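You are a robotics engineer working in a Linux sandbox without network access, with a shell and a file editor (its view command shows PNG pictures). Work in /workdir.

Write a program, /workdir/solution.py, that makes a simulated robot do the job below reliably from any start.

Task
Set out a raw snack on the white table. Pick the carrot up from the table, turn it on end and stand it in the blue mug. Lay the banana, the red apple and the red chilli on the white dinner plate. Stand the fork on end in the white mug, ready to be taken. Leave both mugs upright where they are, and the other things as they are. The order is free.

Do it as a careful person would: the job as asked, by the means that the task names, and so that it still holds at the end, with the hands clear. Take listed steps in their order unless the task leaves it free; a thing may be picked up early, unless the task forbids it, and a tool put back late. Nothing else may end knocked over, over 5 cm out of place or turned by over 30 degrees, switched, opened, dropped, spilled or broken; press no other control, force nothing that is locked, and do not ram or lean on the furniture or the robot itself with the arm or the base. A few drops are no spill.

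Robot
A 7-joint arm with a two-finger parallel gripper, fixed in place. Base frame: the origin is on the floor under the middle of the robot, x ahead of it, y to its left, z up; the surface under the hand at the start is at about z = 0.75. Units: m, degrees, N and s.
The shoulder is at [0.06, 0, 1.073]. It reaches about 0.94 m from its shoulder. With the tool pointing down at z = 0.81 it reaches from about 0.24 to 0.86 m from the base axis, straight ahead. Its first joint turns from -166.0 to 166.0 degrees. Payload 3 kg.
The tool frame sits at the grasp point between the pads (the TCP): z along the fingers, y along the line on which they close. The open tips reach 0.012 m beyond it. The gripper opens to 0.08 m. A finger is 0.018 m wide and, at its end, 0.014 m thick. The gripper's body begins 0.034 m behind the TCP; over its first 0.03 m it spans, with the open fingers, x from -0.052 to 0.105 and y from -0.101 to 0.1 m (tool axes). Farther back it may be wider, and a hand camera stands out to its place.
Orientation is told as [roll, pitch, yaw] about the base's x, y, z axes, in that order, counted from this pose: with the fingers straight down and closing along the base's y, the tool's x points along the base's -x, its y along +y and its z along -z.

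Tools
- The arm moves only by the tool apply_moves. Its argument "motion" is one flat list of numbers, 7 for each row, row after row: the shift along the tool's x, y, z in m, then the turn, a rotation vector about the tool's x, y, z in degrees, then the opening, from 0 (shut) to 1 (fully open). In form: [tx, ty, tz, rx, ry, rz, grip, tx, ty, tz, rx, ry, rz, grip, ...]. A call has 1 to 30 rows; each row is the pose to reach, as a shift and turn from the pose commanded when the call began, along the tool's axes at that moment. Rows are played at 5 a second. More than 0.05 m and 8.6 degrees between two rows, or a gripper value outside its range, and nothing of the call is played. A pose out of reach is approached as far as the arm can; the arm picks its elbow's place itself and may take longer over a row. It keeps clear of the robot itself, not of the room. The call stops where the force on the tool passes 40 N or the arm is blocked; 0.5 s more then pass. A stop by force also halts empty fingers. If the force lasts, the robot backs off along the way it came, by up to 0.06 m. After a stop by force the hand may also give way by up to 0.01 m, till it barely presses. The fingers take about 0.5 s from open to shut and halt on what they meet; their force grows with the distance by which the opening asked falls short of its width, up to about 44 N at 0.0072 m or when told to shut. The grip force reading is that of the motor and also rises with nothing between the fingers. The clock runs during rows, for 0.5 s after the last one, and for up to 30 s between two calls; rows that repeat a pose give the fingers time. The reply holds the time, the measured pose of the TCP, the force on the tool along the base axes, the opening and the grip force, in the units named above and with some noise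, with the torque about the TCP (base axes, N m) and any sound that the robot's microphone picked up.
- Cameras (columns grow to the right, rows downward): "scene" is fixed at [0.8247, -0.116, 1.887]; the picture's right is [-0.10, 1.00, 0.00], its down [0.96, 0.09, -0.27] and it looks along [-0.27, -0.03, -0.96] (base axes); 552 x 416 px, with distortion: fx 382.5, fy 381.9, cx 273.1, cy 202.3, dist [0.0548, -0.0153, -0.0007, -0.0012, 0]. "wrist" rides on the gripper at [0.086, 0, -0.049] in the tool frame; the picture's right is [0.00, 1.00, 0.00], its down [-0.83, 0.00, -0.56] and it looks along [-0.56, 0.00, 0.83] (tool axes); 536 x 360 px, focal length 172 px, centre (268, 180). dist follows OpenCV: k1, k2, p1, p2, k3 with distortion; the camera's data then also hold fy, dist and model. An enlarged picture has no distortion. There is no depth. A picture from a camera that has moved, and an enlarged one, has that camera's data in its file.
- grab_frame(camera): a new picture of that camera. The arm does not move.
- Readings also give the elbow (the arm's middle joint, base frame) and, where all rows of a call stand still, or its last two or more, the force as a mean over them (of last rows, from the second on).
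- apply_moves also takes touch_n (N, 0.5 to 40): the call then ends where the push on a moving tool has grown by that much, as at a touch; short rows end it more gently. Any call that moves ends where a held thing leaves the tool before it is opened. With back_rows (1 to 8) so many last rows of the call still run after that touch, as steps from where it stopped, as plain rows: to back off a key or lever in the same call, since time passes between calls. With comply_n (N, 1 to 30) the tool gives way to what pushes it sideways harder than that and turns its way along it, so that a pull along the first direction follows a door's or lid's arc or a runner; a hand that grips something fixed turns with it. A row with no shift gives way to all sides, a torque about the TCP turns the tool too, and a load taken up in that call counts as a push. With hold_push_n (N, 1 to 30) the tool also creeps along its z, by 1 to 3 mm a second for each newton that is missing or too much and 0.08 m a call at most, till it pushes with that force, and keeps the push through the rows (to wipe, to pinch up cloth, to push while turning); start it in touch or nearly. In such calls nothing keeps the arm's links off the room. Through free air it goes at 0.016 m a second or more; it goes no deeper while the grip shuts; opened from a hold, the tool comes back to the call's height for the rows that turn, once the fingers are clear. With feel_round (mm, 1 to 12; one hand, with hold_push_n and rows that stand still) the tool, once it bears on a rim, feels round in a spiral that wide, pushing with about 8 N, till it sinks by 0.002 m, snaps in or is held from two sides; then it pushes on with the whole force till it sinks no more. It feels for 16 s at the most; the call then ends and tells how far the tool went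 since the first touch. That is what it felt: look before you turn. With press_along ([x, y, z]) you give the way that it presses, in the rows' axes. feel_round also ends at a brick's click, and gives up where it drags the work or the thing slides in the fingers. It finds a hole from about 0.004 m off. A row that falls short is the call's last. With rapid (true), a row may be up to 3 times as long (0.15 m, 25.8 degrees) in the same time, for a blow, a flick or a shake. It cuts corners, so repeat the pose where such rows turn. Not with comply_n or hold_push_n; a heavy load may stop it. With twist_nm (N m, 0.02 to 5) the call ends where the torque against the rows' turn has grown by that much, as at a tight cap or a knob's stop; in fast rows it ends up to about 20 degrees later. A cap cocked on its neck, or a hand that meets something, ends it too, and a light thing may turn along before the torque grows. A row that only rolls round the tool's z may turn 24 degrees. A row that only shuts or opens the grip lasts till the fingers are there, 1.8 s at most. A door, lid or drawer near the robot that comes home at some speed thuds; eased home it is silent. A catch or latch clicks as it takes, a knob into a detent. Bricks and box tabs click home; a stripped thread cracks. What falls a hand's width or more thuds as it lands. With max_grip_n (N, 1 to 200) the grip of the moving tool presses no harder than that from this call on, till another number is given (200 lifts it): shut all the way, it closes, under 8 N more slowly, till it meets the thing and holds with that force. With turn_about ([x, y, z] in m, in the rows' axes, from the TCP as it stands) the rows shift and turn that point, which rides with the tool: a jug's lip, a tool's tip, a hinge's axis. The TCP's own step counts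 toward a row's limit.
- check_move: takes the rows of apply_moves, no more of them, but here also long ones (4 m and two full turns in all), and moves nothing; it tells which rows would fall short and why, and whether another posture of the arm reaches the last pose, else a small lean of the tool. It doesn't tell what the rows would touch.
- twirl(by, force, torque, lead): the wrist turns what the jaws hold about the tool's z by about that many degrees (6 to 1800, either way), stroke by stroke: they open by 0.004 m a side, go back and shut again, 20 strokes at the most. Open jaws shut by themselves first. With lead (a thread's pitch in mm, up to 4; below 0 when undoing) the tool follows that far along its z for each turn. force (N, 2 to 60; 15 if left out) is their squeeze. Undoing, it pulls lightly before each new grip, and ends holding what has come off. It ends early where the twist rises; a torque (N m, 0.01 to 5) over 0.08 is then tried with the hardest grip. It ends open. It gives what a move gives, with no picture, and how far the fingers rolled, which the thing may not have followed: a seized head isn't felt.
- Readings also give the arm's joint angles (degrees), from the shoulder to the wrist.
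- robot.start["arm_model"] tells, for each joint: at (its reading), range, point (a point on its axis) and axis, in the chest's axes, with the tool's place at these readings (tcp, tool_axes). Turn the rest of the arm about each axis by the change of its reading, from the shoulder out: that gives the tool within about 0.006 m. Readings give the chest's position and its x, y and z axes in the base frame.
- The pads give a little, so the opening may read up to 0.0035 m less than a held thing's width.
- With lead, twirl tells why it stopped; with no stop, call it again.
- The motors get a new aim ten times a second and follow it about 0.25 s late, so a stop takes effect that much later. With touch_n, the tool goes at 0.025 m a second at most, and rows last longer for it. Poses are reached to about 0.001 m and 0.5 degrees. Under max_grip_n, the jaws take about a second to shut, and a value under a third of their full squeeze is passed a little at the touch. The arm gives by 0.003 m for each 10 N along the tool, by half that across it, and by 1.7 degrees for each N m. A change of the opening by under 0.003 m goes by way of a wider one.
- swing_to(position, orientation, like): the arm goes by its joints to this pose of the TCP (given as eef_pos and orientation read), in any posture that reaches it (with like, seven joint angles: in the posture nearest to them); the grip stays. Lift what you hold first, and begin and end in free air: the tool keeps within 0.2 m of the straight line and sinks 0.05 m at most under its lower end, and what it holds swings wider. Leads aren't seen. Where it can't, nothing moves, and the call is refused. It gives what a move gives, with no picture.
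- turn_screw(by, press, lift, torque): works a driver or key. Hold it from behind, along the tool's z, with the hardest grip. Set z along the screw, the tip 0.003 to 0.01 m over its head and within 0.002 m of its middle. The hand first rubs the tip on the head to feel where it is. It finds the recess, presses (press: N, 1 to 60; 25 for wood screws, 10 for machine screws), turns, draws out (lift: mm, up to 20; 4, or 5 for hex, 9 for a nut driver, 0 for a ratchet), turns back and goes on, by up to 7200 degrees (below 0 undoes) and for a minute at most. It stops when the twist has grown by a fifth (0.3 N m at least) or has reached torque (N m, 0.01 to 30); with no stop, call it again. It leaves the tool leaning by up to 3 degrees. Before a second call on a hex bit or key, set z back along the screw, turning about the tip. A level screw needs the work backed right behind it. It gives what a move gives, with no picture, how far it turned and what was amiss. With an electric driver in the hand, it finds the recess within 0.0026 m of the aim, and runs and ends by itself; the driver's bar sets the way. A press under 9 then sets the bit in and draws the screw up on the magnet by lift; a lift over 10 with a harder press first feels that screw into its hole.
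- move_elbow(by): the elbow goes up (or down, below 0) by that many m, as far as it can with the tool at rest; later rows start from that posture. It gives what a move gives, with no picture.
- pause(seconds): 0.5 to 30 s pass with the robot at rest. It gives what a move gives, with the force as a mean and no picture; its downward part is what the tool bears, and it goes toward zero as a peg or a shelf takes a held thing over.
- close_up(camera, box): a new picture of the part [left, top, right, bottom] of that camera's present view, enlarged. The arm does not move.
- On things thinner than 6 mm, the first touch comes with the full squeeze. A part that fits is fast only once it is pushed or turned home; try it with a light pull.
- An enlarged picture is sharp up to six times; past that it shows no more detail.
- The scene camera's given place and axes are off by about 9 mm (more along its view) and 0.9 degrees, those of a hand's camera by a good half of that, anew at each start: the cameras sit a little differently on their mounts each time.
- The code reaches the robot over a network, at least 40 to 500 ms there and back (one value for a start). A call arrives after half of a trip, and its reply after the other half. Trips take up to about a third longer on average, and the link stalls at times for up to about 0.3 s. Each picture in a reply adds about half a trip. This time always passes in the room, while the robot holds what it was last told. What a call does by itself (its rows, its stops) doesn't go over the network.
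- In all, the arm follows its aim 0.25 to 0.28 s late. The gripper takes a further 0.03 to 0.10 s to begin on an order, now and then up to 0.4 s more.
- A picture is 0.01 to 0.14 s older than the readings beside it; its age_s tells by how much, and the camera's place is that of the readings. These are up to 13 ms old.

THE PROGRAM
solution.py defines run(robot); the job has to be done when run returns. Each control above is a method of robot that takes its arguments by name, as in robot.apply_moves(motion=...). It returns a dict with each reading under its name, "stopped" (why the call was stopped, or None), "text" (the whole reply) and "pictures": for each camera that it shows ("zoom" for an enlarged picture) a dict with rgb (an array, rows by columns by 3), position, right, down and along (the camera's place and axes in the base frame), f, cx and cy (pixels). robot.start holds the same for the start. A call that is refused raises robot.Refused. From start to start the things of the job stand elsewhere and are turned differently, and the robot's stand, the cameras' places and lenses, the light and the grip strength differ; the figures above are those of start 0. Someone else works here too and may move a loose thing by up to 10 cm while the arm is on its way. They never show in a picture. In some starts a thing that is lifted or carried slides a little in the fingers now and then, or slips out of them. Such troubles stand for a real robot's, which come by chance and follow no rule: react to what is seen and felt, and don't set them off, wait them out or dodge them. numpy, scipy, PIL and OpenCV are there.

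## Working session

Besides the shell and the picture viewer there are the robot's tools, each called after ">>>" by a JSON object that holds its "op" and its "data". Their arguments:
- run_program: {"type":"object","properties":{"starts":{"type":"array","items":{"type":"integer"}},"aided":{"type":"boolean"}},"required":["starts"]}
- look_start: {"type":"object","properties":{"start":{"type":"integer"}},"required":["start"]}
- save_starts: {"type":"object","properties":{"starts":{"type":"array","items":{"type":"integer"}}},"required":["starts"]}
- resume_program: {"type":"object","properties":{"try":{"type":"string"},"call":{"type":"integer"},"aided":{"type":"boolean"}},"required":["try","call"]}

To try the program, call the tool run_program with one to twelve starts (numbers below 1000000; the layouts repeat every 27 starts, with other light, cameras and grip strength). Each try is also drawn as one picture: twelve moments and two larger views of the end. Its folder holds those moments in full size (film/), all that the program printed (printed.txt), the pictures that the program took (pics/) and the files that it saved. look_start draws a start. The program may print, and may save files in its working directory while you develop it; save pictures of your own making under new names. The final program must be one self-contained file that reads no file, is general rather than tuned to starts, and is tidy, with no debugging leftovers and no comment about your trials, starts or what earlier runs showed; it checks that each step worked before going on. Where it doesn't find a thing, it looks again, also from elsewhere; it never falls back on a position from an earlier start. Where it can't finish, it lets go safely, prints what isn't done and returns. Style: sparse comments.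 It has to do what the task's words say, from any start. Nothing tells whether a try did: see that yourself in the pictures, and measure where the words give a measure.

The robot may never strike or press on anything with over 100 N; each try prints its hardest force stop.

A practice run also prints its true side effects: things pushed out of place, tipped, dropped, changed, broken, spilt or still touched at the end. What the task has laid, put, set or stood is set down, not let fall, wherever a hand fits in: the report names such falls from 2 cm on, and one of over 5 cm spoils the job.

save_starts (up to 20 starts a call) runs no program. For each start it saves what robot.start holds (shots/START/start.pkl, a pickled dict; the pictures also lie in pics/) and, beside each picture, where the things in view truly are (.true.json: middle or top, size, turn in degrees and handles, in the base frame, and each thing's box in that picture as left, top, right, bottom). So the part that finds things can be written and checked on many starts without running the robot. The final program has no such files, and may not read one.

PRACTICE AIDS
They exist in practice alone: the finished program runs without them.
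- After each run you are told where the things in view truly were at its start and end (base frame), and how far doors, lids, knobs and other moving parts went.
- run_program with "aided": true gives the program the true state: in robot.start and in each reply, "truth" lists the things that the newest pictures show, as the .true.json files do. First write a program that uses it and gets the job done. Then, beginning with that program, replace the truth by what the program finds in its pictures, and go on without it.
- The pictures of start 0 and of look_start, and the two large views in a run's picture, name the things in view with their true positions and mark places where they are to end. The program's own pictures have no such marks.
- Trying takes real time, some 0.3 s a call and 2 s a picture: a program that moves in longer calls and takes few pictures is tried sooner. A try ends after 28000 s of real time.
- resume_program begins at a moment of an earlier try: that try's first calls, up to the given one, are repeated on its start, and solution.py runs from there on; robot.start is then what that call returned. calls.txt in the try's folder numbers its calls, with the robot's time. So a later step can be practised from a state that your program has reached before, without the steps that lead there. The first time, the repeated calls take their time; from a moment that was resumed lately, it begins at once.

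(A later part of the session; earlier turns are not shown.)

```bash
cd /workdir && cat dev/p1_kin.py dev/p2_view.py
```

```text
from collections import Counter, namedtuple
from contextlib import suppress
from functools import partial
from types import SimpleNamespace

import cv2
import numpy as np
from scipy import ndimage
from scipy.optimize import least_squares
from scipy.spatial.transform import Rotation, Slerp

TABLE = 0.75
X, Y, UP = np.eye(3)
TOOL_DOWN = np.diag([-1.0, 1.0, -1.0])


# ---------------------------------------------------------------- geometry

def unit(v):
    return v / np.maximum(np.linalg.norm(v, axis=-1, keepdims=True), 1e-12)


def turn(axis, degrees):
    """Rotation matrices about one axis, one for each angle."""
    k = np.cross(np.eye(3), unit(np.asarray(axis, float)))
    a = np.radians(degrees)[..., None, None]
    return np.eye(3) + np.sin(a) * k + (1 - np.cos(a)) * (k @ k)


def apply(R, v):
    return (R @ v[..., None])[..., 0]


def heading(v):
    return np.degrees(np.arctan2(v[..., 1], v[..., 0]))


def wrap(degrees):
    return (degrees + 180) % 360 - 180


def at_height(xy, z):
    xy = np.asarray(xy, float)[..., :2]
    return np.concatenate([xy, np.broadcast_to(z, xy.shape[:-1])[..., None]], -1)


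def apart(a, b):
    """Level distance."""
    return np.linalg.norm(np.asarray(a)[..., :2] - np.asarray(b)[..., :2], axis=-1)


def combinations(*values):
    return [g.ravel() for g in np.meshgrid(*values, indexing="ij")]


SPHERE = unit(np.array(combinations(*[[-1.0, -0.4, 0.4, 1.0]] * 3)).T)


class Kinematics:
    """Batched forward and inverse kinematics from the robot's own arm model."""

    def __init__(self, start):
        model = start["arm_model"]
        chest, origin = np.array(start["chest axes"]).T, np.array(start["chest position"])
        self.zero = np.array(model["at"])
        self.low, self.high = np.array(model["range"]).T
        self.points = np.array(model["point"]) @ chest.T + origin
        self.axes = unit(np.array(model["axis"]) @ chest.T)
        self.tcp = chest @ model["tcp"] + origin
        self.tool = chest @ np.array(model["tool_axes"]).T
        self.shoulder = self.points[0]

    def forward(self, q):
        """Tool place, tool axes, and a point on each joint axis with its direction."""
        R, t = np.tile(np.eye(3), (len(q), 1, 1)), np.zeros((len(q), 3))
        points, axes = [], []
        for j, (point, axis) in enumerate(zip(self.points, self.axes)):
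            points.append(R @ point + t)
            axes.append(R @ axis)
            R = R @ turn(axis, q[:, j] - self.zero[j])
            t = points[-1] - R @ point
        return R @ self.tcp + t, R @ self.tool, np.stack(points, 1), np.stack(axes, 1)

    def links(self, q):
        """Balls round the elbow, the forearm and the wrist, which bulges to one side."""
        _, _, points, axes = self.forward(q)
        along, side, radius = np.array([[0, 0.4, 0.7, 1, 0.75, 1], [0, 0, 0, 0, 0.065, 0.075],
                                        [0.1, 0.085, 0.075, 0.07, 0.055, 0.06]])[..., None]
        centres = points[:, 3:4] + along * (points[:, 5:6] - points[:, 3:4]) + side * axes[:, 5:6]
        return np.concatenate([centres, np.tile(radius, (len(q), 1, 1))], 2)

    def stretch(self, p, R):
        """Least distance from the shoulder to the wrist, as a share of the arm's length."""
        length = np.linalg.norm(np.diff(self.points[[0, 3, 5]], axis=0), axis=1).sum()
        hand = (self.tcp - self.points[5]) @ self.tool
        span = apply(np.swapaxes(R, 1, 2), p - self.shoulder)
        return np.hypot(np.hypot(span[:, 0], span[:, 1]) - np.hypot(*hand[:2]), span[:, 2] - hand[2]) / length

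    def refine(self, p, R, q, steps=25, settle=0):
        """Damped least squares; the first `settle` steps also seek an easy, elbow-up posture."""
        q = q.copy()
        middle, half = (self.high + self.low) / 2, (self.high - self.low) / 2
        for step in range(steps + 1):
            now, axes_now, points, axes = self.forward(q)
            twist = Rotation.from_matrix(R @ axes_now.transpose(0, 2, 1)).as_rotvec()
            error = np.hstack([p - now, 0.2 * twist])
            if step == steps:
                return q, np.linalg.norm(error, axis=1) < 5e-4
            J = np.concatenate([np.cross(axes, now[:, None] - points), 0.2 * axes], 2)
            pull = np.zeros_like(q)
            if step < settle:
                pull = -0.5 * ((q - middle) / half) ** 9
                pull[:, 2] -= 0.3 * np.radians(q[:, 2])
            gram = J.transpose(0, 2, 1) @ J + np.eye(6) * (2e-3 if step < settle / 2 else 5e-5)
            rest = error - np.einsum("nji,nj->ni", J, pull)
            dq = np.degrees(pull + (J @ np.linalg.solve(gram, rest[..., None]))[..., 0])
            dq /= np.maximum(1, np.abs(dq).max(1, keepdims=True) / 25)
            q = np.clip(q + dq, self.low + 2, self.high - 2)

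    def seeds(self, p, R, wrist):
        q = np.tile([0.0, 15, 0, 100, wrist, 65, 0], (len(p), 1))
        q[:, 0] = heading(p - 0.2 * R[:, :, 2] - self.shoulder)
        _, axes_now, _, _ = self.forward(q)
        rel = axes_now.transpose(0, 2, 1) @ R
        roll = np.degrees(np.arctan2(rel[:, 1, 0] - rel[:, 0, 1], rel[:, 0, 0] + rel[:, 1, 1]))
        middle = (self.high[6] + self.low[6]) / 2
        q[:, 6] = middle + wrap(roll - middle)
        return q

    def strain(self, q):
        """Grows near joint limits, at full stretch, and with the elbow or wrist swung far."""
        margin = np.minimum(q - self.low, self.high - q)
        return (np.sum(np.clip(1 - margin / 20, 0, 1) ** 2, 1) * 3 + np.clip((50 - q[:, 3]) / 20, 0, 2) ** 2
                + (q[:, 2] / 70) ** 2 + (q[:, 4] / 140) ** 2 + np.clip((q[:, 5] - 135) / 15, 0, 9) ** 2
                + np.clip((-q[:, 1] - 45) / 20, 0, 9) ** 2)

    def inverse(self, p, R, wrists=(0,)):
        """The easiest posture for each pose, and its strain (infinite where there is none)."""
        best, cost = np.zeros((len(p), 7)), np.full(len(p), np.inf)
        for wrist in wrists:
            q, ok = self.refine(p, R, self.seeds(p, R, wrist), steps=32, settle=20)
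            strain = np.where(ok, self.strain(q), np.inf)
            best[strain < cost] = q[strain < cost]
            cost = np.minimum(cost, strain)
        return best, cost


# ---------------------------------------------------------------- pictures

CAMERA_PLACE = np.array([0.0859, 0.0, -0.0486])
CAMERA_AXES = turn([0, 1, 0], -34.2) @ turn(UP, 90.0)
PADS = np.array([[0.0, -0.0452, 0.003], [0.0, 0.0452, 0.003]])


class Grid:
    """A square of cells on the table; rows run along x and columns along y."""

    def __init__(self, centre, half, step):
        self.centre = np.array(centre[:2], float)
        self.step, self.n = step, int(round(2 * half / step)) + 1
        self.origin = self.centre - step * (self.n - 1) / 2

    def xy(self, cells):
        return self.origin + self.step * np.asarray(cells)

    def cells(self, xy):
        return (np.asarray(xy)[..., :2] - self.origin) / self.step

    def all(self):
        return self.xy(np.stack(np.indices((self.n, self.n)), -1))

    def read(self, image, xy):
        i = np.clip(np.rint(self.cells(xy)).astype(int), 0, self.n - 1)
        return image[i[..., 0], i[..., 1]]


class View:
    """An undistorted picture, balanced so that the table is white, and its camera."""

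    def __init__(self, picture, offset=np.zeros(6)):
        self.f, self.middle = picture["f"], np.array([picture["cx"], picture["cy"]]) - 0.5
        given = np.column_stack([picture[k] for k in ("right", "down", "along")])
        self.given = np.array(picture["position"], float), Rotation.from_matrix(given).as_matrix()
        self.correct(offset)
        rgb = np.asarray(picture["rgb"], np.float32)
        darkest = rgb.min(2)
        low, high = np.percentile(darkest, [70, 90])
        self.rgb = rgb / np.median(rgb[(darkest >= low) & (darkest <= high)], 0)
        self.usable = np.ones(darkest.shape, np.uint8)

    def correct(self, offset):
        """Shift and turn the camera from its given place, along its own axes."""
        position, axes = self.given
        self.position = position + axes @ offset[:3]
        self.axes = axes @ Rotation.from_rotvec(offset[3:]).as_matrix()

    def tool(self):
        """The tool's pose when this picture of the hand camera was taken."""
        position, axes = self.given
        R = axes @ CAMERA_AXES.T
        return position - R @ CAMERA_PLACE, R

    def pixels(self, points):
        local = (points - self.position) @ self.axes
        return self.middle + self.f * local[..., :2] / np.maximum(local[..., 2:], 1e-3)

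    def rays(self, pixels):
        return at_height((pixels - self.middle) / self.f, 1.0) @ self.axes.T

    def read(self, image, points):
        """An image's values where these points appear, and whether they are in view."""
        u, v = np.moveaxis(self.pixels(points), -1, 0)
        return ndimage.map_coordinates(image, [v, u], order=1), ndimage.map_coordinates(self.usable, [v, u], order=0) > 0

    def cover(self, bodies):
        """The pixels that convex bodies cover, each body given by points on it."""
        mask = np.zeros_like(self.usable)
        for pixels in np.clip(self.pixels(bodies), -5000, 5000).astype(np.int32):
            cv2.fillConvexPoly(mask, cv2.convexHull(pixels), 1)
        return mask > 0

    def flat(self, grid, z, image=None):
        """The picture as cast onto the level plane at height z, and where that is seen."""
        camera = np.array([[self.f, 0, self.middle[0]], [0, self.f, self.middle[1]], [0, 0, 1]])
        plane = np.column_stack([[0, grid.step, 0], [grid.step, 0, 0], at_height(grid.origin, z) - self.position])
        warp, size = camera @ self.axes.T @ plane, (grid.n, grid.n)
        flat = cv2.warpPerspective(self.rgb if image is None else image, warp, size,
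                                   flags=cv2.INTER_LINEAR | cv2.WARP_INVERSE_MAP, borderMode=cv2.BORDER_REPLICATE)
        return flat, cv2.warpPerspective(self.usable, warp, size, flags=cv2.WARP_INVERSE_MAP) > 0


def blur(image, sigma):
    return cv2.GaussianBlur(np.asarray(image, np.float32), (0, 0), sigma)


def disc(radius):
    return cv2.getStructuringElement(cv2.MORPH_ELLIPSE, (2 * int(round(radius)) + 1,) * 2)


def grow(mask, radius):
    return cv2.dilate(mask.astype(np.uint8), disc(radius)) > 0


def gradient(image):
    return np.stack([cv2.Sobel(image, cv2.CV_32F, 0, 1), cv2.Sobel(image, cv2.CV_32F, 1, 0)], -1) / 8


def track_features(views, grid, z):
    """Pixels at which marks of the first view appear in every view, with their weights."""
    flats = [v.flat(grid, z, v.rgb.mean(2)) for v in views]
    images = [np.clip(128 + 220 * (blur(f, 0.8) - blur(f, 12)), 0, 255).astype(np.uint8) for f, _ in flats]
    inside = [~grow(~seen, 8) for _, seen in flats]
    marks = cv2.goodFeaturesToTrack(images[0], 500, 0.002, 6, mask=inside[0].astype(np.uint8), blockSize=7)
    if marks is None:
        return np.zeros((len(views), 0, 2)), None
    slope = gradient(blur(images[0], 1))
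    tensor = ndimage.uniform_filter(slope[..., None] * slope[..., None, :], (15, 15, 1, 1))
    tensor = grid.read(tensor, grid.xy(marks[:, 0, ::-1]))
    tensor /= np.trace(tensor, axis1=1, axis2=2)[:, None, None] + 2
    pixels, valid = [], []
    for view, image, seen in zip(views, images, inside):
        there, ok, _ = cv2.calcOpticalFlowPyrLK(images[0], image, marks, None, winSize=(15, 15), maxLevel=3)
        back, _, _ = cv2.calcOpticalFlowPyrLK(image, images[0], there, None, winSize=(15, 15), maxLevel=3)
        xy = grid.xy(there[:, 0, ::-1])
        valid.append((ok[:, 0] > 0) & (np.linalg.norm(back - marks, axis=2)[:, 0] < 0.7) & grid.read(seen, xy))
        pixels.append(view.pixels(at_height(xy, z)))
    keep = np.sum(valid, 0) >= 3
    weights = np.linalg.cholesky(tensor + 1e-3 * np.eye(2)).transpose(0, 2, 1) * np.array(valid)[..., None, None]
    return np.array(pixels)[:, keep], weights[:, keep]


def triangulate(views, pixels, weights):
    """Points that fit their rays best, and the weighted level distances that are left."""
    rays = np.array([v.rays(px) for v, px in zip(views, pixels)])
    slopes = rays[..., :2] / rays[..., 2:]
    A = weights @ np.concatenate([np.broadcast_to(np.eye(2), slopes.shape + (2,)), -slopes[..., None]], -1)
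    b = apply(A, np.array([v.position for v in views])[:, None])
    points = np.linalg.solve(np.einsum("vnij,vnik->njk", A, A), np.einsum("vnij,vni->nj", A, b)[..., None])[..., 0]
    return points, apply(A, points) - b


def pad_pixels(views):
    """Middles of the two dark pads, which alone stay dark in every view; None if unclear."""
    brightest = np.max([v.rgb.mean(2) for v in views], 0)
    labels, count = ndimage.label(ndimage.binary_opening(brightest < 0.48, disc(3)))
    areas = np.bincount(labels.ravel())[1:]
    if count < 2:
        return None
    largest = np.argsort(-areas)[:2]
    middles = np.array(ndimage.center_of_mass(labels > 0, labels, largest + 1))[:, ::-1]
    alike = areas[largest[1]] > 0.7 * areas[largest[0]] and abs(middles[0, 1] - middles[1, 1]) < 10
    return middles[np.argsort(middles[:, 0])] if alike else None


def mount_offset(views, centre):
    """How the hand camera truly sits, from views at several turns of the open hand; None if unclear."""
    offset, spread = np.zeros(6), np.array([0.006] * 3 + [0.01] * 3)
    p, R = views[0].tool()
    pads, pads_seen = p + PADS @ R.T, pad_pixels(views)

    def misfit(scaled):
        for view in views:
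            view.correct(scaled * spread)
        terms = [triangulate(views, pixels, weights)[1].ravel() / 4e-4, scaled]
        if pads_seen is not None:
            terms += [(views[0].pixels(pads) - pads_seen).ravel()] * 30
        return np.concatenate(terms)

    for scales in ((8, 2), (1, 0.5)):
        pixels, weights = track_features(views, Grid(centre, 0.42, 0.0015), TABLE + 0.02)
        if pixels.shape[1] < 20:
            return None
        for scale in scales:
            offset = least_squares(misfit, offset / spread, loss="cauchy", f_scale=scale).x * spread
    left = np.abs(misfit(offset / spread))
    return offset if np.median(left[left > 0]) < 1.5 else None
```

```bash
cd /workdir && cat dev/p4_arm.py dev/p5_plan.py
```

```text
# ---------------------------------------------------------------- the arm

FULL_OPENING = 0.08
CLEAR = TABLE + 0.125  # above the mugs and the cup
FINGER = np.array([[x, y, z] for x in (-0.009, 0.009)
                   for y, z in ((0, 0.012), (0.014, 0.012), (0, -0.006), (0.018, -0.008), (0.025, -0.028))])
# Balls (x, y, z, radius) that fill out the palm, its block, the camera and the last link.
BODY = np.array([[x, y, -0.042, 0.008] for x in (-0.011, 0.011) for y in np.linspace(-0.093, 0.093, 13)]
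                + [[0, y, -0.078, 0.029] for y in np.linspace(-0.072, 0.072, 7)]
                + [[-0.044, y, z, 0.008] for y in (-0.008, 0.008) for z in (-0.048, -0.072)]
                + [[0.089, 0, -0.06, 0.021], [0.065, 0, -0.075, 0.012], [0.045, 0, -0.085, 0.012]]
                + [[0, 0, -0.15, 0.05], [0, 0, -0.22, 0.06], [0, -0.065, -0.13, 0.025], [0, 0.065, -0.13, 0.025]])
NO_LOAD = np.zeros((0, 4))


class Trouble(Exception):
    """A step did not go as it should."""


def fingers(opening):
    """Corners of both fingers in the tool frame, as balls of no size, for one opening or for many."""
    one = FINGER + np.multiply.outer(opening, Y / 2)[..., None, :]
    both = np.concatenate([one, one * [1, -1, 1]], -2)
    return np.concatenate([both, np.zeros(both.shape[:-1] + (1,))], -1)


def placed(balls, p, R):
    """Balls of the tool frame in the base frame, for each pose."""
    centres = p[..., None, :] + balls[..., :3] @ np.swapaxes(R, -1, -2)
    return np.concatenate([centres, np.broadcast_to(balls[..., 3:], centres.shape[:-1] + (1,))], -1)


def undersides(balls):
    return balls[..., 2] - balls[..., 3]


def angle_between(R, S):
    return np.degrees(Rotation.from_matrix(np.swapaxes(R, -1, -2) @ S).magnitude())


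def resample(p, R, pace):
    """Evenly paced rows along a chain of poses, the last one repeated."""
    steps = np.maximum(np.linalg.norm(np.diff(p, axis=0), axis=1) / pace, angle_between(R[:-1], R[1:]) / 6)
    done = np.concatenate([[0], np.cumsum(steps + 1e-6)])
    rows = np.append(np.linspace(0, done[-1], int(done[-1]) + 2)[1:], done[-1])
    return np.column_stack([np.interp(rows, done, c) for c in p.T]), Slerp(done, Rotation.from_matrix(R))(rows).as_matrix()


class Arm:
    """Motion in the base frame; `ceiling` tells how high each ball has to stay on the way."""

    def __init__(self, robot, ceiling):
        self.robot, self.ceiling, self.model = robot, ceiling, Kinematics(robot.start)
        self.opening, self.load, self.camera_offset = FULL_OPENING, NO_LOAD, np.zeros(6)
        self.note(robot.start)

    def note(self, reply, aim=None):
        self.p, self.q = np.array(reply["eef_pos"]), np.array(reply["joint angles"])
        self.R = Rotation.from_euler("xyz", reply["orientation"], degrees=True).as_matrix() @ TOOL_DOWN
        self.width, self.stopped = reply["grip_width"], reply.get("stopped")
        arrived = (aim is not None and not self.stopped and "out of reach" not in reply["text"]
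                   and np.linalg.norm(aim[0] - self.p) < 0.008 and angle_between(aim[1], self.R) < 2.5)
        self.aim = aim if arrived else (self.p, self.R)
        return arrived

    def play(self, p, R, **options):
        p0, R0 = self.aim
        rows = np.column_stack([(p - p0) @ R0, Rotation.from_matrix(R0.T @ R).as_rotvec(degrees=True),
                                np.full(len(p), self.opening / FULL_OPENING)])
        return self.note(self.robot.apply_moves(motion=rows.ravel().tolist(), **options), (p[-1], R[-1]))

    def follow(self, p, R, pace=0.04, **options):
        """Go through a chain of poses at `pace` metres a row; tells whether the last was reached."""
        p, R = resample(np.vstack([self.aim[0], p]), np.concatenate([[self.aim[1]], R]), pace)
        for part in np.array_split(np.arange(len(p)), 1 + len(p) // 25):
            arrived = self.play(p[part], R[part], **options)
            if self.stopped or np.linalg.norm(self.p - p[part[-1]]) > 0.01 or angle_between(self.R, R[part[-1]]) > 2.5:
                break
        return arrived

    def line(self, p, pace=0.04, **options):
        return self.follow(p, self.aim[1][None], pace, **options)

    def grip(self, opening, **options):
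        self.opening, aim = min(opening, FULL_OPENING), self.aim
        self.play(aim[0][None], aim[1][None], **options)
        self.aim = aim

    def holding(self):
        return len(self.load) > 0 and self.width > 0.0012

    def check_load(self):
        if len(self.load) and not self.holding():
            raise Trouble("it slipped out of the fingers")

    def release(self):
        """Open a little, rise out of the way, and open fully."""
        self.load = NO_LOAD
        self.grip(max(self.opening, self.width + 0.016))
        self.line(self.cleared(*self.aim), 0.015)
        self.grip(FULL_OPENING)

    def outline(self, p, R):
        return placed(np.vstack([fingers(self.opening), BODY, self.load]), p, R)

    def cleared(self, p, R):
        """The place straight above at which the hand and its load are over all low things."""
        return p + max(0.0, CLEAR - undersides(self.outline(p, R)).min()) * UP

    def route(self, p, R, q):
        """Poses along the joints' way to a posture, raised over whatever lies beneath."""
        joints = np.linspace(self.q, q, 4 + int(np.abs(q - self.q).max() / 3))
        ps, Rs = self.model.forward(joints)[:2]
        balls = np.concatenate([self.outline(ps, Rs), self.model.links(joints)], 1)
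        z = ps[:, 2] + (self.ceiling(balls) - undersides(balls)).max(1)
        z = np.maximum(z, np.linspace(self.p[2], p[2], len(z)))
        ps[:, 2] = np.minimum(np.maximum.accumulate(z), np.maximum.accumulate(z[::-1])[::-1])
        return np.vstack([ps, p]), np.concatenate([Rs, [R]])

    def can_follow(self, p, R, most_strain):
        q, ok = self.q[None], True
        for pose in zip(p, R):
            q, ok = self.model.refine(pose[0][None], pose[1][None], q, steps=4)
            if not ok[0]:
                return False
        return self.model.strain(q)[0] < most_strain

    def overhead(self, p, R, q):
        """A pose above the given one that is high enough to swing from."""
        reach = np.linalg.norm(self.load[:, :3], axis=1).max(initial=0)
        z = max(p[2], self.ceiling(np.array([[*p, 2.0]]))[0] + 0.07 + reach)
        pulls = np.array([0, 0.04, -0.04, 0.08, -0.08, 0.12, 0.18])
        ps = at_height(p, z) + np.outer(pulls, unit(at_height(self.model.shoulder - p, 0)))
        qs, ok = self.model.refine(ps, np.tile(R, (len(ps), 1, 1)), np.tile(q, (len(ps), 1)))
        k = np.argmin(np.where(ok, self.model.strain(qs), 99) + 20 * np.abs(pulls))
        return ps[k], R, qs[k]

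    def glide(self, p, R, q):
        if np.linalg.norm(p - self.aim[0]) < 0.001 and angle_between(R, self.aim[1]) < 0.5:
            return True
        return self.follow(*self.route(p, R, q), pace=0.03 if len(self.load) else 0.045)

    def swing(self, p, R, q):
        orientation = Rotation.from_matrix(R @ TOOL_DOWN).as_euler("xyz", degrees=True)
        try:
            return self.note(self.robot.swing_to(position=p.tolist(), orientation=orientation.tolist(), like=q.tolist()), (p, R))
        except self.robot.Refused:
            if abs(q[0] - self.q[0]) < 70:
                return self.glide(p, R, q)
        halfway = (q + self.q) / 2
        ps, Rs = self.model.forward(halfway[None])[:2]
        return self.swing(at_height(ps[0], max(p[2], self.p[2])), Rs[0], halfway) and self.swing(p, R, q)

    def travel(self, p, R, q):
        """Go to a pose in free air: a load by a low and even path, else by a swing overhead."""
        if np.linalg.norm(self.model.forward(q[None])[0] - p) > 0.01:
            raise Trouble("the pose is out of reach")
        if len(self.load) and self.can_follow(*self.route(p, R, q), self.model.strain(q[None])[0] + 1.5) and self.glide(p, R, q):
            return self.check_load()
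        for move, pose in ((self.glide, self.overhead(*self.aim, self.q)), (self.swing, self.overhead(p, R, q)),
                           (self.glide, (p, R, q))):
            self.check_load()
            arrived = move(*pose)
        self.check_load()
        if not arrived:
            raise Trouble("the arm did not get there")

    def look(self, box=None):
        """A view from the hand camera, without what the hand and its load hide."""
        reply = self.robot.close_up(camera="wrist", box=box) if box else self.robot.grab_frame(camera="wrist")
        view = View(reply["pictures"]["zoom" if box else "wrist"], self.camera_offset)
        p, R = view.tool()
        finger = np.column_stack(combinations([-0.012, 0.012], self.width / 2 + np.array([-0.004, 0.028]), [0.015, -0.036]))
        palm = np.column_stack(combinations([-0.02, 0.022], [-0.104, 0.104], [-0.03, -0.05]))
        load = self.load[:, None, :3] + (self.load[:, None, 3:] + 0.006) * SPHERE
        for bodies in (np.array([finger, finger * [1, -1, 1], palm]), load):
            view.usable[view.cover(p + bodies @ R.T)] = 0
        return view


# ---------------------------------------------------------------- planning

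HOVER = 0.11  # the hand comes straight down, and goes straight up, by this much
Move = namedtuple("Move", "cost thing grasp goal end")


class Options(SimpleNamespace):
    """Arrays with one row for each option."""

    def __getitem__(self, rows):
        return Options(**{key: value[rows] for key, value in vars(self).items()})

    def best(self, count, groups=None):
        """The cheapest options, of each group if groups are given."""
        order = np.argsort(self.cost)
        order = order[np.isfinite(self.cost[order])]
        groups = np.zeros(len(self.cost)) if groups is None else groups
        return self[np.array([k for g in np.unique(groups) for k in order[groups[order] == g][:count]], int)]


def clearance(balls, posts):
    """The least gap between each set of balls and the posts."""
    x, y, z, radius = np.ascontiguousarray(np.moveaxis(balls, -1, 0), np.float32)
    gap = np.ones(x.shape, np.float32)
    for px, py, core, top, rounding in np.float32(posts):
        out, up = np.sqrt((x - px) ** 2 + (y - py) ** 2) - core, z - top
        outside = np.sqrt(np.maximum(out, 0) ** 2 + np.maximum(up, 0) ** 2)
        gap = np.minimum(gap, outside + np.minimum(np.maximum(out, up), 0) - rounding)
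    return (gap - radius).min(-1)


def tightness(gap, wanted, least):
    """The cost of a gap: none from `wanted` on, steep under `least`."""
    return 3 * np.clip(1 - gap / wanted, 0, 1) ** 2 + np.maximum(least - gap, 0) / 0.0004


class Planner:
    """Chooses a grasp together with the way to set the thing down."""

    def __init__(self, model, floor):
        self.model, self.floor, self.failures = model, floor, []

    def weigh(self, options, posts):
        """Add the cost of coming near things, of stretching, and of repeating what failed."""
        stretch = self.model.stretch(options.p, options.R)
        options.cost = options.cost + np.where(stretch < 0.997, (np.maximum(stretch - 0.94, 0) / 0.04) ** 2, np.inf)
        options = options.best(6000)
        body = placed(BODY, options.p, options.R)
        hand = np.concatenate([placed(fingers(options.opening), options.p, options.R), body], 1)
        posts = posts[apart(posts[:, None], options.p[None, ::20]).min(1, initial=9) < 0.2 + posts[:, 2]]
        options.cost += tightness((undersides(body) - self.floor(body)).min(1), 0.012, 0.004)
        options.cost += tightness(clearance(hand, posts), 0.018, 0.003)
        for p, R in self.failures:
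            options.cost += 4 * np.exp(-(apart(options.p, p) / 0.03) ** 2 - (angle_between(options.R, R) / 25) ** 2)
        return options

    def pose_arm(self, options, posts, wrists=(0,)):
        """Add the posture above each pose, and the strain there and at the pose itself."""
        q, strain = self.model.inverse(options.p, options.R, wrists)
        options.q, ok = self.model.refine(options.p + HOVER * UP, options.R, q, steps=10)
        options.cost = options.cost + np.where(ok, (strain + self.model.strain(options.q)) / 2, np.inf)
        links = self.model.links(q)
        options.cost += tightness(np.minimum(clearance(links, posts), undersides(links).min(1) - TABLE - 0.02), 0.04, 0.01)
        return options

    def apple_grasps(self, apple):
        yaw, pitch = combinations(np.arange(0.0, 360, 7.5), np.arange(-40.0, 41, 10))
        R = turn(UP, yaw) @ TOOL_DOWN @ turn(Y, pitch)
        return Options(p=apple.centre - 0.005 * R[:, :, 2], R=R, squared=R, cost=(pitch / 30) ** 2,
                       opening=np.full(len(R), FULL_OPENING), width=np.full(len(R), 2 * APPLE_RADIUS),
                       group=pitch + 1000 * (yaw // 120))

    def rod_grasps(self, thing, upright):
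        """Grasps across a long thing; `squared` is how the hand will sit on it once the jaws have turned it."""
        length = thing.along[-1]
        if upright:
            # Just clear of the mug's rim the fork arches highest; held much nearer its tip, the carrot swings round.
            stations, ideal = np.arange(0.104, 0.118 if thing.name == "carrot" else length - 0.02, 0.006), 0.108
            skews, rolls = [0.0], [-10.0, -5, 0, 5, 10]
        else:
            ideal = np.average(thing.along, weights=thing.radii ** 2)
            stations = np.linspace(0.15, 0.8, 8) * length
            skews = [-15.0, 0, 15] if thing.name == "banana" else [-45.0, -30, -15, 0, 15, 30, 45]
            rolls = [-20.0, -10, 0, 10, 20]
        s, flip, skew, pitch, roll, margin, back = combinations(
            stations, [0.0, 180], skews, np.arange(-42.0, 43, 7), rolls, [0.011, 0.006], [-0.002, 0.003])

        def spine_at(s):
            return np.column_stack([np.interp(s, thing.along, c) for c in thing.spine.T])

        middle, width = spine_at(s), 2 * np.interp(s, thing.along, thing.radii)
        squared = turn(UP, heading(spine_at(s + 0.015) - spine_at(s - 0.015)) + flip) @ TOOL_DOWN @ turn(Y, pitch) @ turn(X, roll)
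        R = turn(UP, skew) @ squared
        opening = (width + 0.018 * np.abs(np.sin(np.radians(skew)))) / np.cos(np.radians(skew)) + 2 * margin
        tips = placed(fingers(opening), middle, R)
        back = np.maximum(back, (self.floor(tips) + 0.0012 - tips[..., 2]).max(1) / -R[:, 2, 2])
        bite = 0.012 - back + 0.003 * np.abs(np.tan(np.radians(pitch)))
        cost = (((s - ideal) / 0.025) ** 2 + (skew / 20) ** 2 + (roll / 12) ** 2 + (pitch / (45 if upright else 25)) ** 2
                + (0.011 - margin) * 150 + (back - back.min()) * 30 + 2 * tightness(bite, 0.012, 0.003))
        return Options(p=middle - back[:, None] * R[:, :, 2], R=R, squared=squared, cost=cost,
                       opening=opening, width=width, group=pitch + 1000 * flip)

    def grasps(self, thing, upright, posts):
        options = self.apple_grasps(thing) if thing.name == "apple" else self.rod_grasps(thing, upright)
        slant = np.degrees(np.arccos(-(options.R @ CAMERA_AXES)[:, 2, 2]))
        options.cost += (np.maximum(slant - 52, 0) / 12) ** 2
        options = self.weigh(options, posts)
        if thing.name != "apple":
            hand = [placed(balls, options.p, options.R) for balls in (fingers(options.opening), BODY)]
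            options.cost += tightness(clearance(np.concatenate(hand, 1), thing.posts()), 0.004, 0.002)
        options = self.pose_arm(options.best(16, options.group), posts)
        return options.best(2, options.group)

    def spots_on_plate(self, thing, plate, posts, spare_middle):
        """Turns and places for a thing's centre on the plate, clear of the others and of the apple's place."""
        out, bearing, yaw = combinations(np.arange(0, 0.075, 0.007), np.arange(0.0, 360, 15), np.arange(0.0, 360, 15))
        R = turn(UP, yaw)
        p = at_height(plate.centre + out[:, None] * turn(UP, bearing)[:, :, 0], 0)
        balls = placed(np.column_stack([thing.spine - thing.centre, thing.radii]), p, R)
        p[:, 2] = (plate.floor(balls) - undersides(balls)).max(1)
        balls[..., 2] += p[:, 2:]
        reach = apart(balls, plate.centre)
        cost = tightness(PLATE_RADIUS - (reach + thing.radii).max(1), 0.04, 0.015)
        cost += np.average(reach ** 2, 1, thing.radii ** 2) / (0.04 if spare_middle else 0.02) ** 2
        cost += tightness(clearance(balls, posts), 0.05 if spare_middle else 0.012, 0.003)
        if spare_middle:
            cost += tightness((reach - thing.radii).min(1) - APPLE_RADIUS, 0.008, 0.0)
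        cost[(out == 0) & (bearing > 0)] = np.inf
        return Options(p=p, R=R, cost=cost).best(3, yaw)

    def spots_on_table(self, thing, sight, posts):
        """Turns and places nearby for a long thing's centre, where it lies clear and across the arm's reach."""
        out, bearing, yaw = combinations([0.06, 0.1, 0.14, 0.18], np.arange(0.0, 360, 15), np.arange(0.0, 360, 15))
        R, p = turn(UP, yaw), thing.centre + out[:, None] * turn(UP, bearing)[:, :, 0]
        p[:, 2] -= np.median(self.floor(thing.spine)) - TABLE
        balls = placed(np.column_stack([thing.spine - thing.centre, thing.radii]), p, R)
        outward, axis = at_height(p - self.model.shoulder, 0), unit(balls[:, -1, :3] - balls[:, 0, :3])
        cost = ((np.linalg.norm(outward, axis=1) - 0.48) / 0.07) ** 2 + 4 * (axis * unit(outward)).sum(1) ** 2
        cost += tightness(clearance(balls, posts), 0.07, 0.02)
        cost += tightness(clearance(placed(np.array([[0, 0, 0.2, 0.0]]), p, R), posts), 0.2, 0.0)  # room for the hand
        cost[~(sight.bare(balls) & (self.floor(balls) == TABLE)).all(1)] = np.inf
        return Options(p=p, R=R, cost=cost).best(3, yaw)

    def spots_in_mug(self, thing, mug):
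        """Turns and places for a thing's centre that stand it on its first end, leaning away from the hand."""
        depth = MUG_HEIGHT - MUG_FLOOR
        k = np.argmin(np.abs(thing.along - depth))
        axis = unit(thing.spine[k] - thing.spine[0])
        side = unit(np.cross(UP, axis))
        bearing, lean = combinations(np.arange(0.0, 360, 15), [10.0, 16, 22, 28])
        leaning = turn(Y, lean - 90) @ np.array([axis, side, np.cross(axis, side)])
        ahead = ((thing.spine[:k + 1] - thing.spine[0]) @ leaning[:, 0].T).T
        room = np.sqrt((MUG_BORE - 0.005 - thing.thickness) ** 2 - (thing.radii - thing.thickness) ** 2)[:k + 1]
        offset, least = (room - ahead).min(1), (-room - ahead).max(1)
        R = turn(UP, bearing) @ leaning
        foot = at_height(mug.centre + offset[:, None] * turn(UP, bearing)[:, :, 0], TABLE + MUG_FLOOR + thing.thickness[0])
        return Options(p=foot + R @ (thing.centre - thing.spine[0]), R=R,
                       cost=((lean - 14) / 12) ** 2 + tightness(offset - least, 0.016, 0.002))

    def pair(self, thing, grasps, spots, posts):
        """The cheapest pairing of a grasp with a spot, as the hand's pose at that spot; None if there is none."""
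        if not len(grasps.cost) or not len(spots.cost):
            return None
        g, m = combinations(np.arange(len(grasps.cost)), np.arange(len(spots.cost)))
        options = Options(p=spots.p[m] + apply(spots.R[m], grasps.p[g] - thing.centre), R=spots.R[m] @ grasps.squared[g],
                          cost=grasps.cost[g] + spots.cost[m], grasp=g, spot=m,
                          opening=np.minimum(grasps.width[g] + 0.014, FULL_OPENING))
        options = self.weigh(options, posts)
        tips = placed(fingers(options.opening), options.p, options.R)
        options.cost += (np.maximum(self.floor(tips) - tips[..., 2], 0).max(1) / 0.007) ** 2
        options, chosen = options.best(1500), None
        for first in range(0, len(options.cost), 300):
            batch = options[first:first + 300]
            if chosen is not None and chosen.cost < batch.cost[0] + 0.7:
                break
            batch = self.pose_arm(batch, posts, (0, 70, -70) if spots.R[0, 2, 2] < 0.9 else (0,))
            batch.cost += np.abs(batch.q - grasps.q[batch.grasp]).max(1) / 120
            k = batch.cost.argmin()
            if batch.cost[k] < (np.inf if chosen is None else chosen.cost):
                chosen = batch[k]
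        return chosen
```

```bash
cd /workdir && cat dev/hooks.py dev/debug.py dev/sm.py dev/rp.py dev/lg.py; ls
```

```text
_wrap(Job,'survey',lambda s,r:(_r(s.arm.camera_offset*1000,1),[n for n in NAMES if n not in s.table.known]))
_wrap(Job,'scan'); _wrap(Job,'scene',lambda *a:'')
_wrap(Table,'study',lambda s,r,si,n:(n,r and _r(r.centre),sorted(s.standing),[k for k in GOALS if s.in_place(k)][-1:]))
_wrap(Job,'plan',lambda s,r,t,g:(t.name,'rev' if r.thing is not t else '' if r.goal else 'ASIDE','g',_r(r.grasp.cost,1),_r(r.grasp.p),'tilt',_tilt(r.grasp.R),int(r.grasp.group),'open',_r(r.grasp.opening),'end',_r(r.end.cost,1),_r(r.end.p),_tilt(r.end.R),np.int32(r.end.q).tolist()))
_wrap(Job,'drift',lambda s,r,t,g:(t.name,r is not None))
_wrap(Job,'pick',lambda s,r,t,g:(t.name,'w',s.arm.width,_r(g.width)))
_wrap(Job,'look_ahead')
_wrap(Job,'carry')
_wrap(Job,'lower',lambda s,r,*a:(_r(r,4),s.arm.width,s.arm.stopped is not None))
_wrap(Job,'lay');_wrap(Job,'stand');_wrap(Job,'let_go')
_wrap(Arm,'swing'); _wrap(Arm,'glide'); _wrap(Arm,'line'); _wrap(Arm,'grip'); _wrap(Arm,'release')
_lt=lies_there
def lies_there(v,t):
    r=_lt(v,t)
    if not r: print(f'[{len(_px.log)-1}] lies_there ({t.name}, False)')
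    return r
_st=stands_there
def stands_there(v,g):
    r=_st(v,g)
    if not r: print(f'[{len(_px.log)-1}] stands_there ({g.name}, False)')
    return r
_si=slip_in_hand
def slip_in_hand(v,l):
    r=_si(v,l)
    if r: print(f'[{len(_px.log)-1}] SLIP', _r(Rotation.from_matrix(r[0]).as_rotvec(degrees=True)[1],1), _r(r[1]))
    return r


import pickle as _pk, time as _tm, traceback as _tb, builtins as _bi
_out = []
def print(*a):
    with open('dbg.txt', 'a') as f: _bi.print(*a, file=f)
class _Proxy:
    def __init__(s, r): s.r = r; s.start = r.start; s.Refused = r.Refused; s.log = [('start', {}, r.start, '')]; s.t = 0; s.tag = ''
    def __getattr__(s, name):
        def call(**kw):
            try: rep = getattr(s.r, name)(**kw)
            except s.Refused as e:
                print('   REFUSED', name, e); s.log.append((name, kw, str(e), s.tag)); raise
            s.log.append((name, kw, dict(rep, pictures={k: dict(v, rgb=None) for k, v in rep.get('pictures', {}).items()}), s.tag)); s.t = rep.get('time', s.t)
            if rep.get('stopped') and 'lower' not in s.tag: print(f'   [{len(s.log)-1}] t={s.t} STOP {s.tag} {rep["stopped"][:60]} p={rep["eef_pos"]} w={rep["grip_width"]} F={rep["force"]}')
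            if 'sound' in rep['text'] or 'heard' in rep['text']: print(f'   [{len(s.log)-1}] t={s.t} SOUND', [l for l in rep['text'].split('\n') if 'sound' in l or 'heard' in l])
            return rep
        return call
def _wrap(cls, name, show=None):
    f = getattr(cls, name)
    def g(self, *a, **k):
        old = _px.tag; _px.tag = old + '/' + name; t0 = _tm.process_time()
        try: r = f(self, *a, **k)
        finally: _px.tag = old
        if show: print(f'[{len(_px.log)-1}] t={_px.t:.0f} cpu={_tm.process_time()-t0:.1f} {name}', show(self, r, *a))
        return r
    setattr(cls, name, g)
def _r(x, n=3): return np.round(np.asarray(x, float), n).tolist()
def _tilt(R): return round(float(np.degrees(np.arccos(-R[2, 2]))))
exec(_HOOKS)
_run = run
def run(robot):
    global _px
    _px = _Proxy(robot)
    try: _run(_px)
    except Exception: print(_tb.format_exc()); _bi.print('CRASH', _tb.format_exc()[-300:])
    finally:
        if type(robot).__name__ != 'Replay': _pk.dump(_px.log, open('log.pkl', 'wb'))
# terse summary of runs: anomalies only
exec(open('dev/common.py').read())
import re, lg
def _r(x, n=3): return np.round(np.asarray(x, float), n).tolist()
def names(T):
    D={}
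    for t in T:
        k=t['name']
        if k in('carrot','banana','apple','chilli','fork','dinner plate'): D[k]=t
        if k=='mug': D['mug%d'%('mug0' in D)]=t
    return D
for a in sys.argv[1:]:
  for d in sorted(glob.glob(f'runs/{int(a):03d}_start*'),key=lambda d:int(d.split('start')[1])):
    run=f"{a}:{d.split('start')[1]}"; L=lg.load(run,False); dbg=open(d+'/dbg.txt').read().split('\n'); ev=[]
    for l in dbg:
        m=re.match(r' *\[(\d+)\]',l); i=int(m.group(1)) if m else (ev[-1][0] if ev and 0 else None)
        if m: last=i
        odd=(not m and l and 'snack' not in l) or 'STOP' in l or 'SLIP' in l or 'SOUND' in l or 'None' in l or 'False)' in l and 'lower' not in l or ' scene' in l or "'rev'" in l or 'ASIDE' in l
        odd=odd or ('survey' in l and '[])' not in l) or ('plan' in l and float(re.search(r"'end', ([\d.]+)",l).group(1))>12)
        odd=odd or ('lower' in l and abs(float(re.search(r"lower \(([-\d.]+)",l).group(1)))>.011)
        if odd: ev.append((last,re.sub(r't=\S+ (cpu=\S+ )?','',l.strip())[:170]))
    prev={}; hold=None; ref=None; p=R=None
    for i,(n,kw,r,tag) in enumerate(L):
        if not isinstance(r,dict) or not r.get('truth'): continue
        if 'eef_pos' in r: p=np.array(r['eef_pos']); R=Rotation.from_euler('xyz',r['orientation'],degrees=True).as_matrix()@TOOL_DOWN; w=r['grip_width']
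        D=names(r['truth'])
        if 'mug1' not in D: D.pop('mug0',None)
        if kw.get('max_grip_n') and w>.002:
            hold=min((k for k in D if 'mug' not in k and 'plate' not in k),key=lambda k:np.linalg.norm(D[k]['centre']-p),default=None); ref=None
        for k,t in D.items():
            c=np.array(t['centre'])
            if k==hold:
                h=(c-p)@R
                if 'release' in tag or w<.002: 
                    if 'release' in tag and 'grip' in tag and n=='apply_moves' and k in prev and prev[k][2]-c[2]>.012: ev.append((i,f'  fall {k} {_r(prev[k]-c)}'))
                    hold=None
                elif ref is not None and np.linalg.norm(h-ref)>.0035 and k!='banana': ev.append((i,f'  slide {k} {np.int32(np.round((h-ref)*1000)).tolist()} {tag[-22:]}'))
                ref=h
            elif k in prev and np.linalg.norm(c-prev[k])>(.004 if 'release' not in tag or 'mug' in k or 'plate' in k else .03): ev.append((i,f'  MOVED {k} {np.int32((c-prev[k])*1000).tolist()} {tag[-22:]} hand {int(np.linalg.norm(prev[k]-pp)*1000)}->{int(np.linalg.norm(prev[k]-p)*1000)}'))
            prev[k]=c
        pp=p
    fin={}
    for l in L:
        if isinstance(l[2],dict) and l[2].get('truth'): fin.update(names(l[2]['truth']))
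    print('==',run,'calls',len(L),'tilts',[fin[k]['tilt'] for k in('carrot','fork') if k in fin],dbg[-2][:40])
    for i,e in sorted(ev,key=lambda e:e[0]): print('  ',e if e[0]=='[' else f'({i}) {e}')
exec(open('dev/common.py').read())
for _p in sorted(glob.glob('dev/p[4-6]*.py')): exec(open(_p).read())
import re, lg
def _r(x, n=3): return np.round(np.asarray(x, float), n).tolist()
def _tilt(R): return round(float(np.degrees(np.arccos(-R[2, 2]))))
class Replay:
    Refused=Exception
    def __init__(s,L): s.L=L; s.start=L[0][2]; s.i=0
    def close_up(s,**k): return s.L[s.i][2]
    grab_frame=close_up
class Run:
    def __init__(s,run):
        s.L=lg.load(run); s.dbg=open(lg.folder(run)+'/dbg.txt').read(); s.name=run
        s.rob=Replay(s.L); s.job=Job(s.rob); s.arm=s.job.arm
        s.arm.camera_offset=np.array(eval(re.search(r'survey \((\[.*?\])',s.dbg).group(1)))/1000
    def view(s,i):
        s.rob.i=i; j=i
        while 'grip_width' not in s.L[j][2]: j-=1
        s.arm.note(s.L[j][2]); return s.arm.look(SCAN_BOX if s.L[i][0]=='close_up' else None)
    def scan(s,i):
        vs=[s.view(j) for j in (i-4,i-2,i)]; c=[]
        for v in vs: c.append(aim(v))
        return Sight(vs,np.mean(c,0))
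    def studies(s):
        for m in re.finditer(r"\[(\d+)\].* study \('([a-z ]+)', (None|\[.*?\])",s.dbg): yield int(m.group(1)),m.group(2),eval(m.group(3))
    def truth(s,i,name):
        return [t for t in s.L[i][2].get('truth',[]) if name in t['name']]
def runs(*ns):
    for n in ns:
        for d in sorted(glob.glob(f'runs/{n:03d}_start*')): yield Run(f"{n}:{d.split('start')[1]}")
import pickle,sys,glob,numpy as np,cv2
sys.path.insert(0,'dev'); from montage import mont
def folder(run):
    a,_,b=run.partition(':'); return glob.glob(f'runs/{int(a):03d}_start{b or "*"}')[0]
def load(run,pics=True):
    d=folder(run); L=pickle.load(open(d+'/log.pkl','rb'))
    fs=sorted((f for f in glob.glob(d+'/pics/*.png') if not f.split('/')[-1].startswith('000_')),key=lambda f:int(f.split('/')[-1].split('_')[0]))
    if pics:
        ps=[p for l in L[1:] if isinstance(l[2],dict) for p in l[2].get('pictures',{}).values()]
        assert len(ps)==len(fs),(len(ps),len(fs))
        for p,f in zip(ps,fs): p['rgb']=cv2.imread(f)[...,::-1]
    return L
if __name__=='__main__':
    mode,run=sys.argv[1:3]; L=load(run)
    if mode=='calls':
        for i in range(int(sys.argv[3]),min(len(L),int(sys.argv[4])+1)):
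            n,kw,r,tag=L[i]
            if isinstance(r,str): print(i,n,r); continue
            print(i,n[:5],tag,len(kw.get('motion',[]))//7,*[r.get(k,'') for k in('time','eef_pos','grip_width','grasp_force','force','ft_torque')],(r.get('stopped') or '')[:50])
    if mode=='pics':
        idx=[int(a) for a in sys.argv[3:]] or [i for i,l in enumerate(L) if l[0]=='grab_frame' and 'survey' not in l[3]]
        ims=[]
        for i in idx:
            im=np.ascontiguousarray(list(L[i][2]['pictures'].values())[0]['rgb'][...,::-1]); cv2.putText(im,f'{i} {L[i][3]}',(5,16),0,.55,(0,0,255),2); ims.append(im)
        M=mont(ims,4 if len(ims)>6 else 3); s=min(1,1600/M.shape[1]); cv2.imwrite('view/a.png',cv2.resize(M,None,fx=s,fy=s,interpolation=cv2.INTER_AREA))
    if mode=='truth':
        for i in sys.argv[4:]:
            for t in L[int(i)][2].get('truth',[]):
                if sys.argv[3] in t['name']: print(i,{k:v for k,v in t.items() if k not in('box','corners')})
dev
pics
runs
shots
solution.py
start0
view
```

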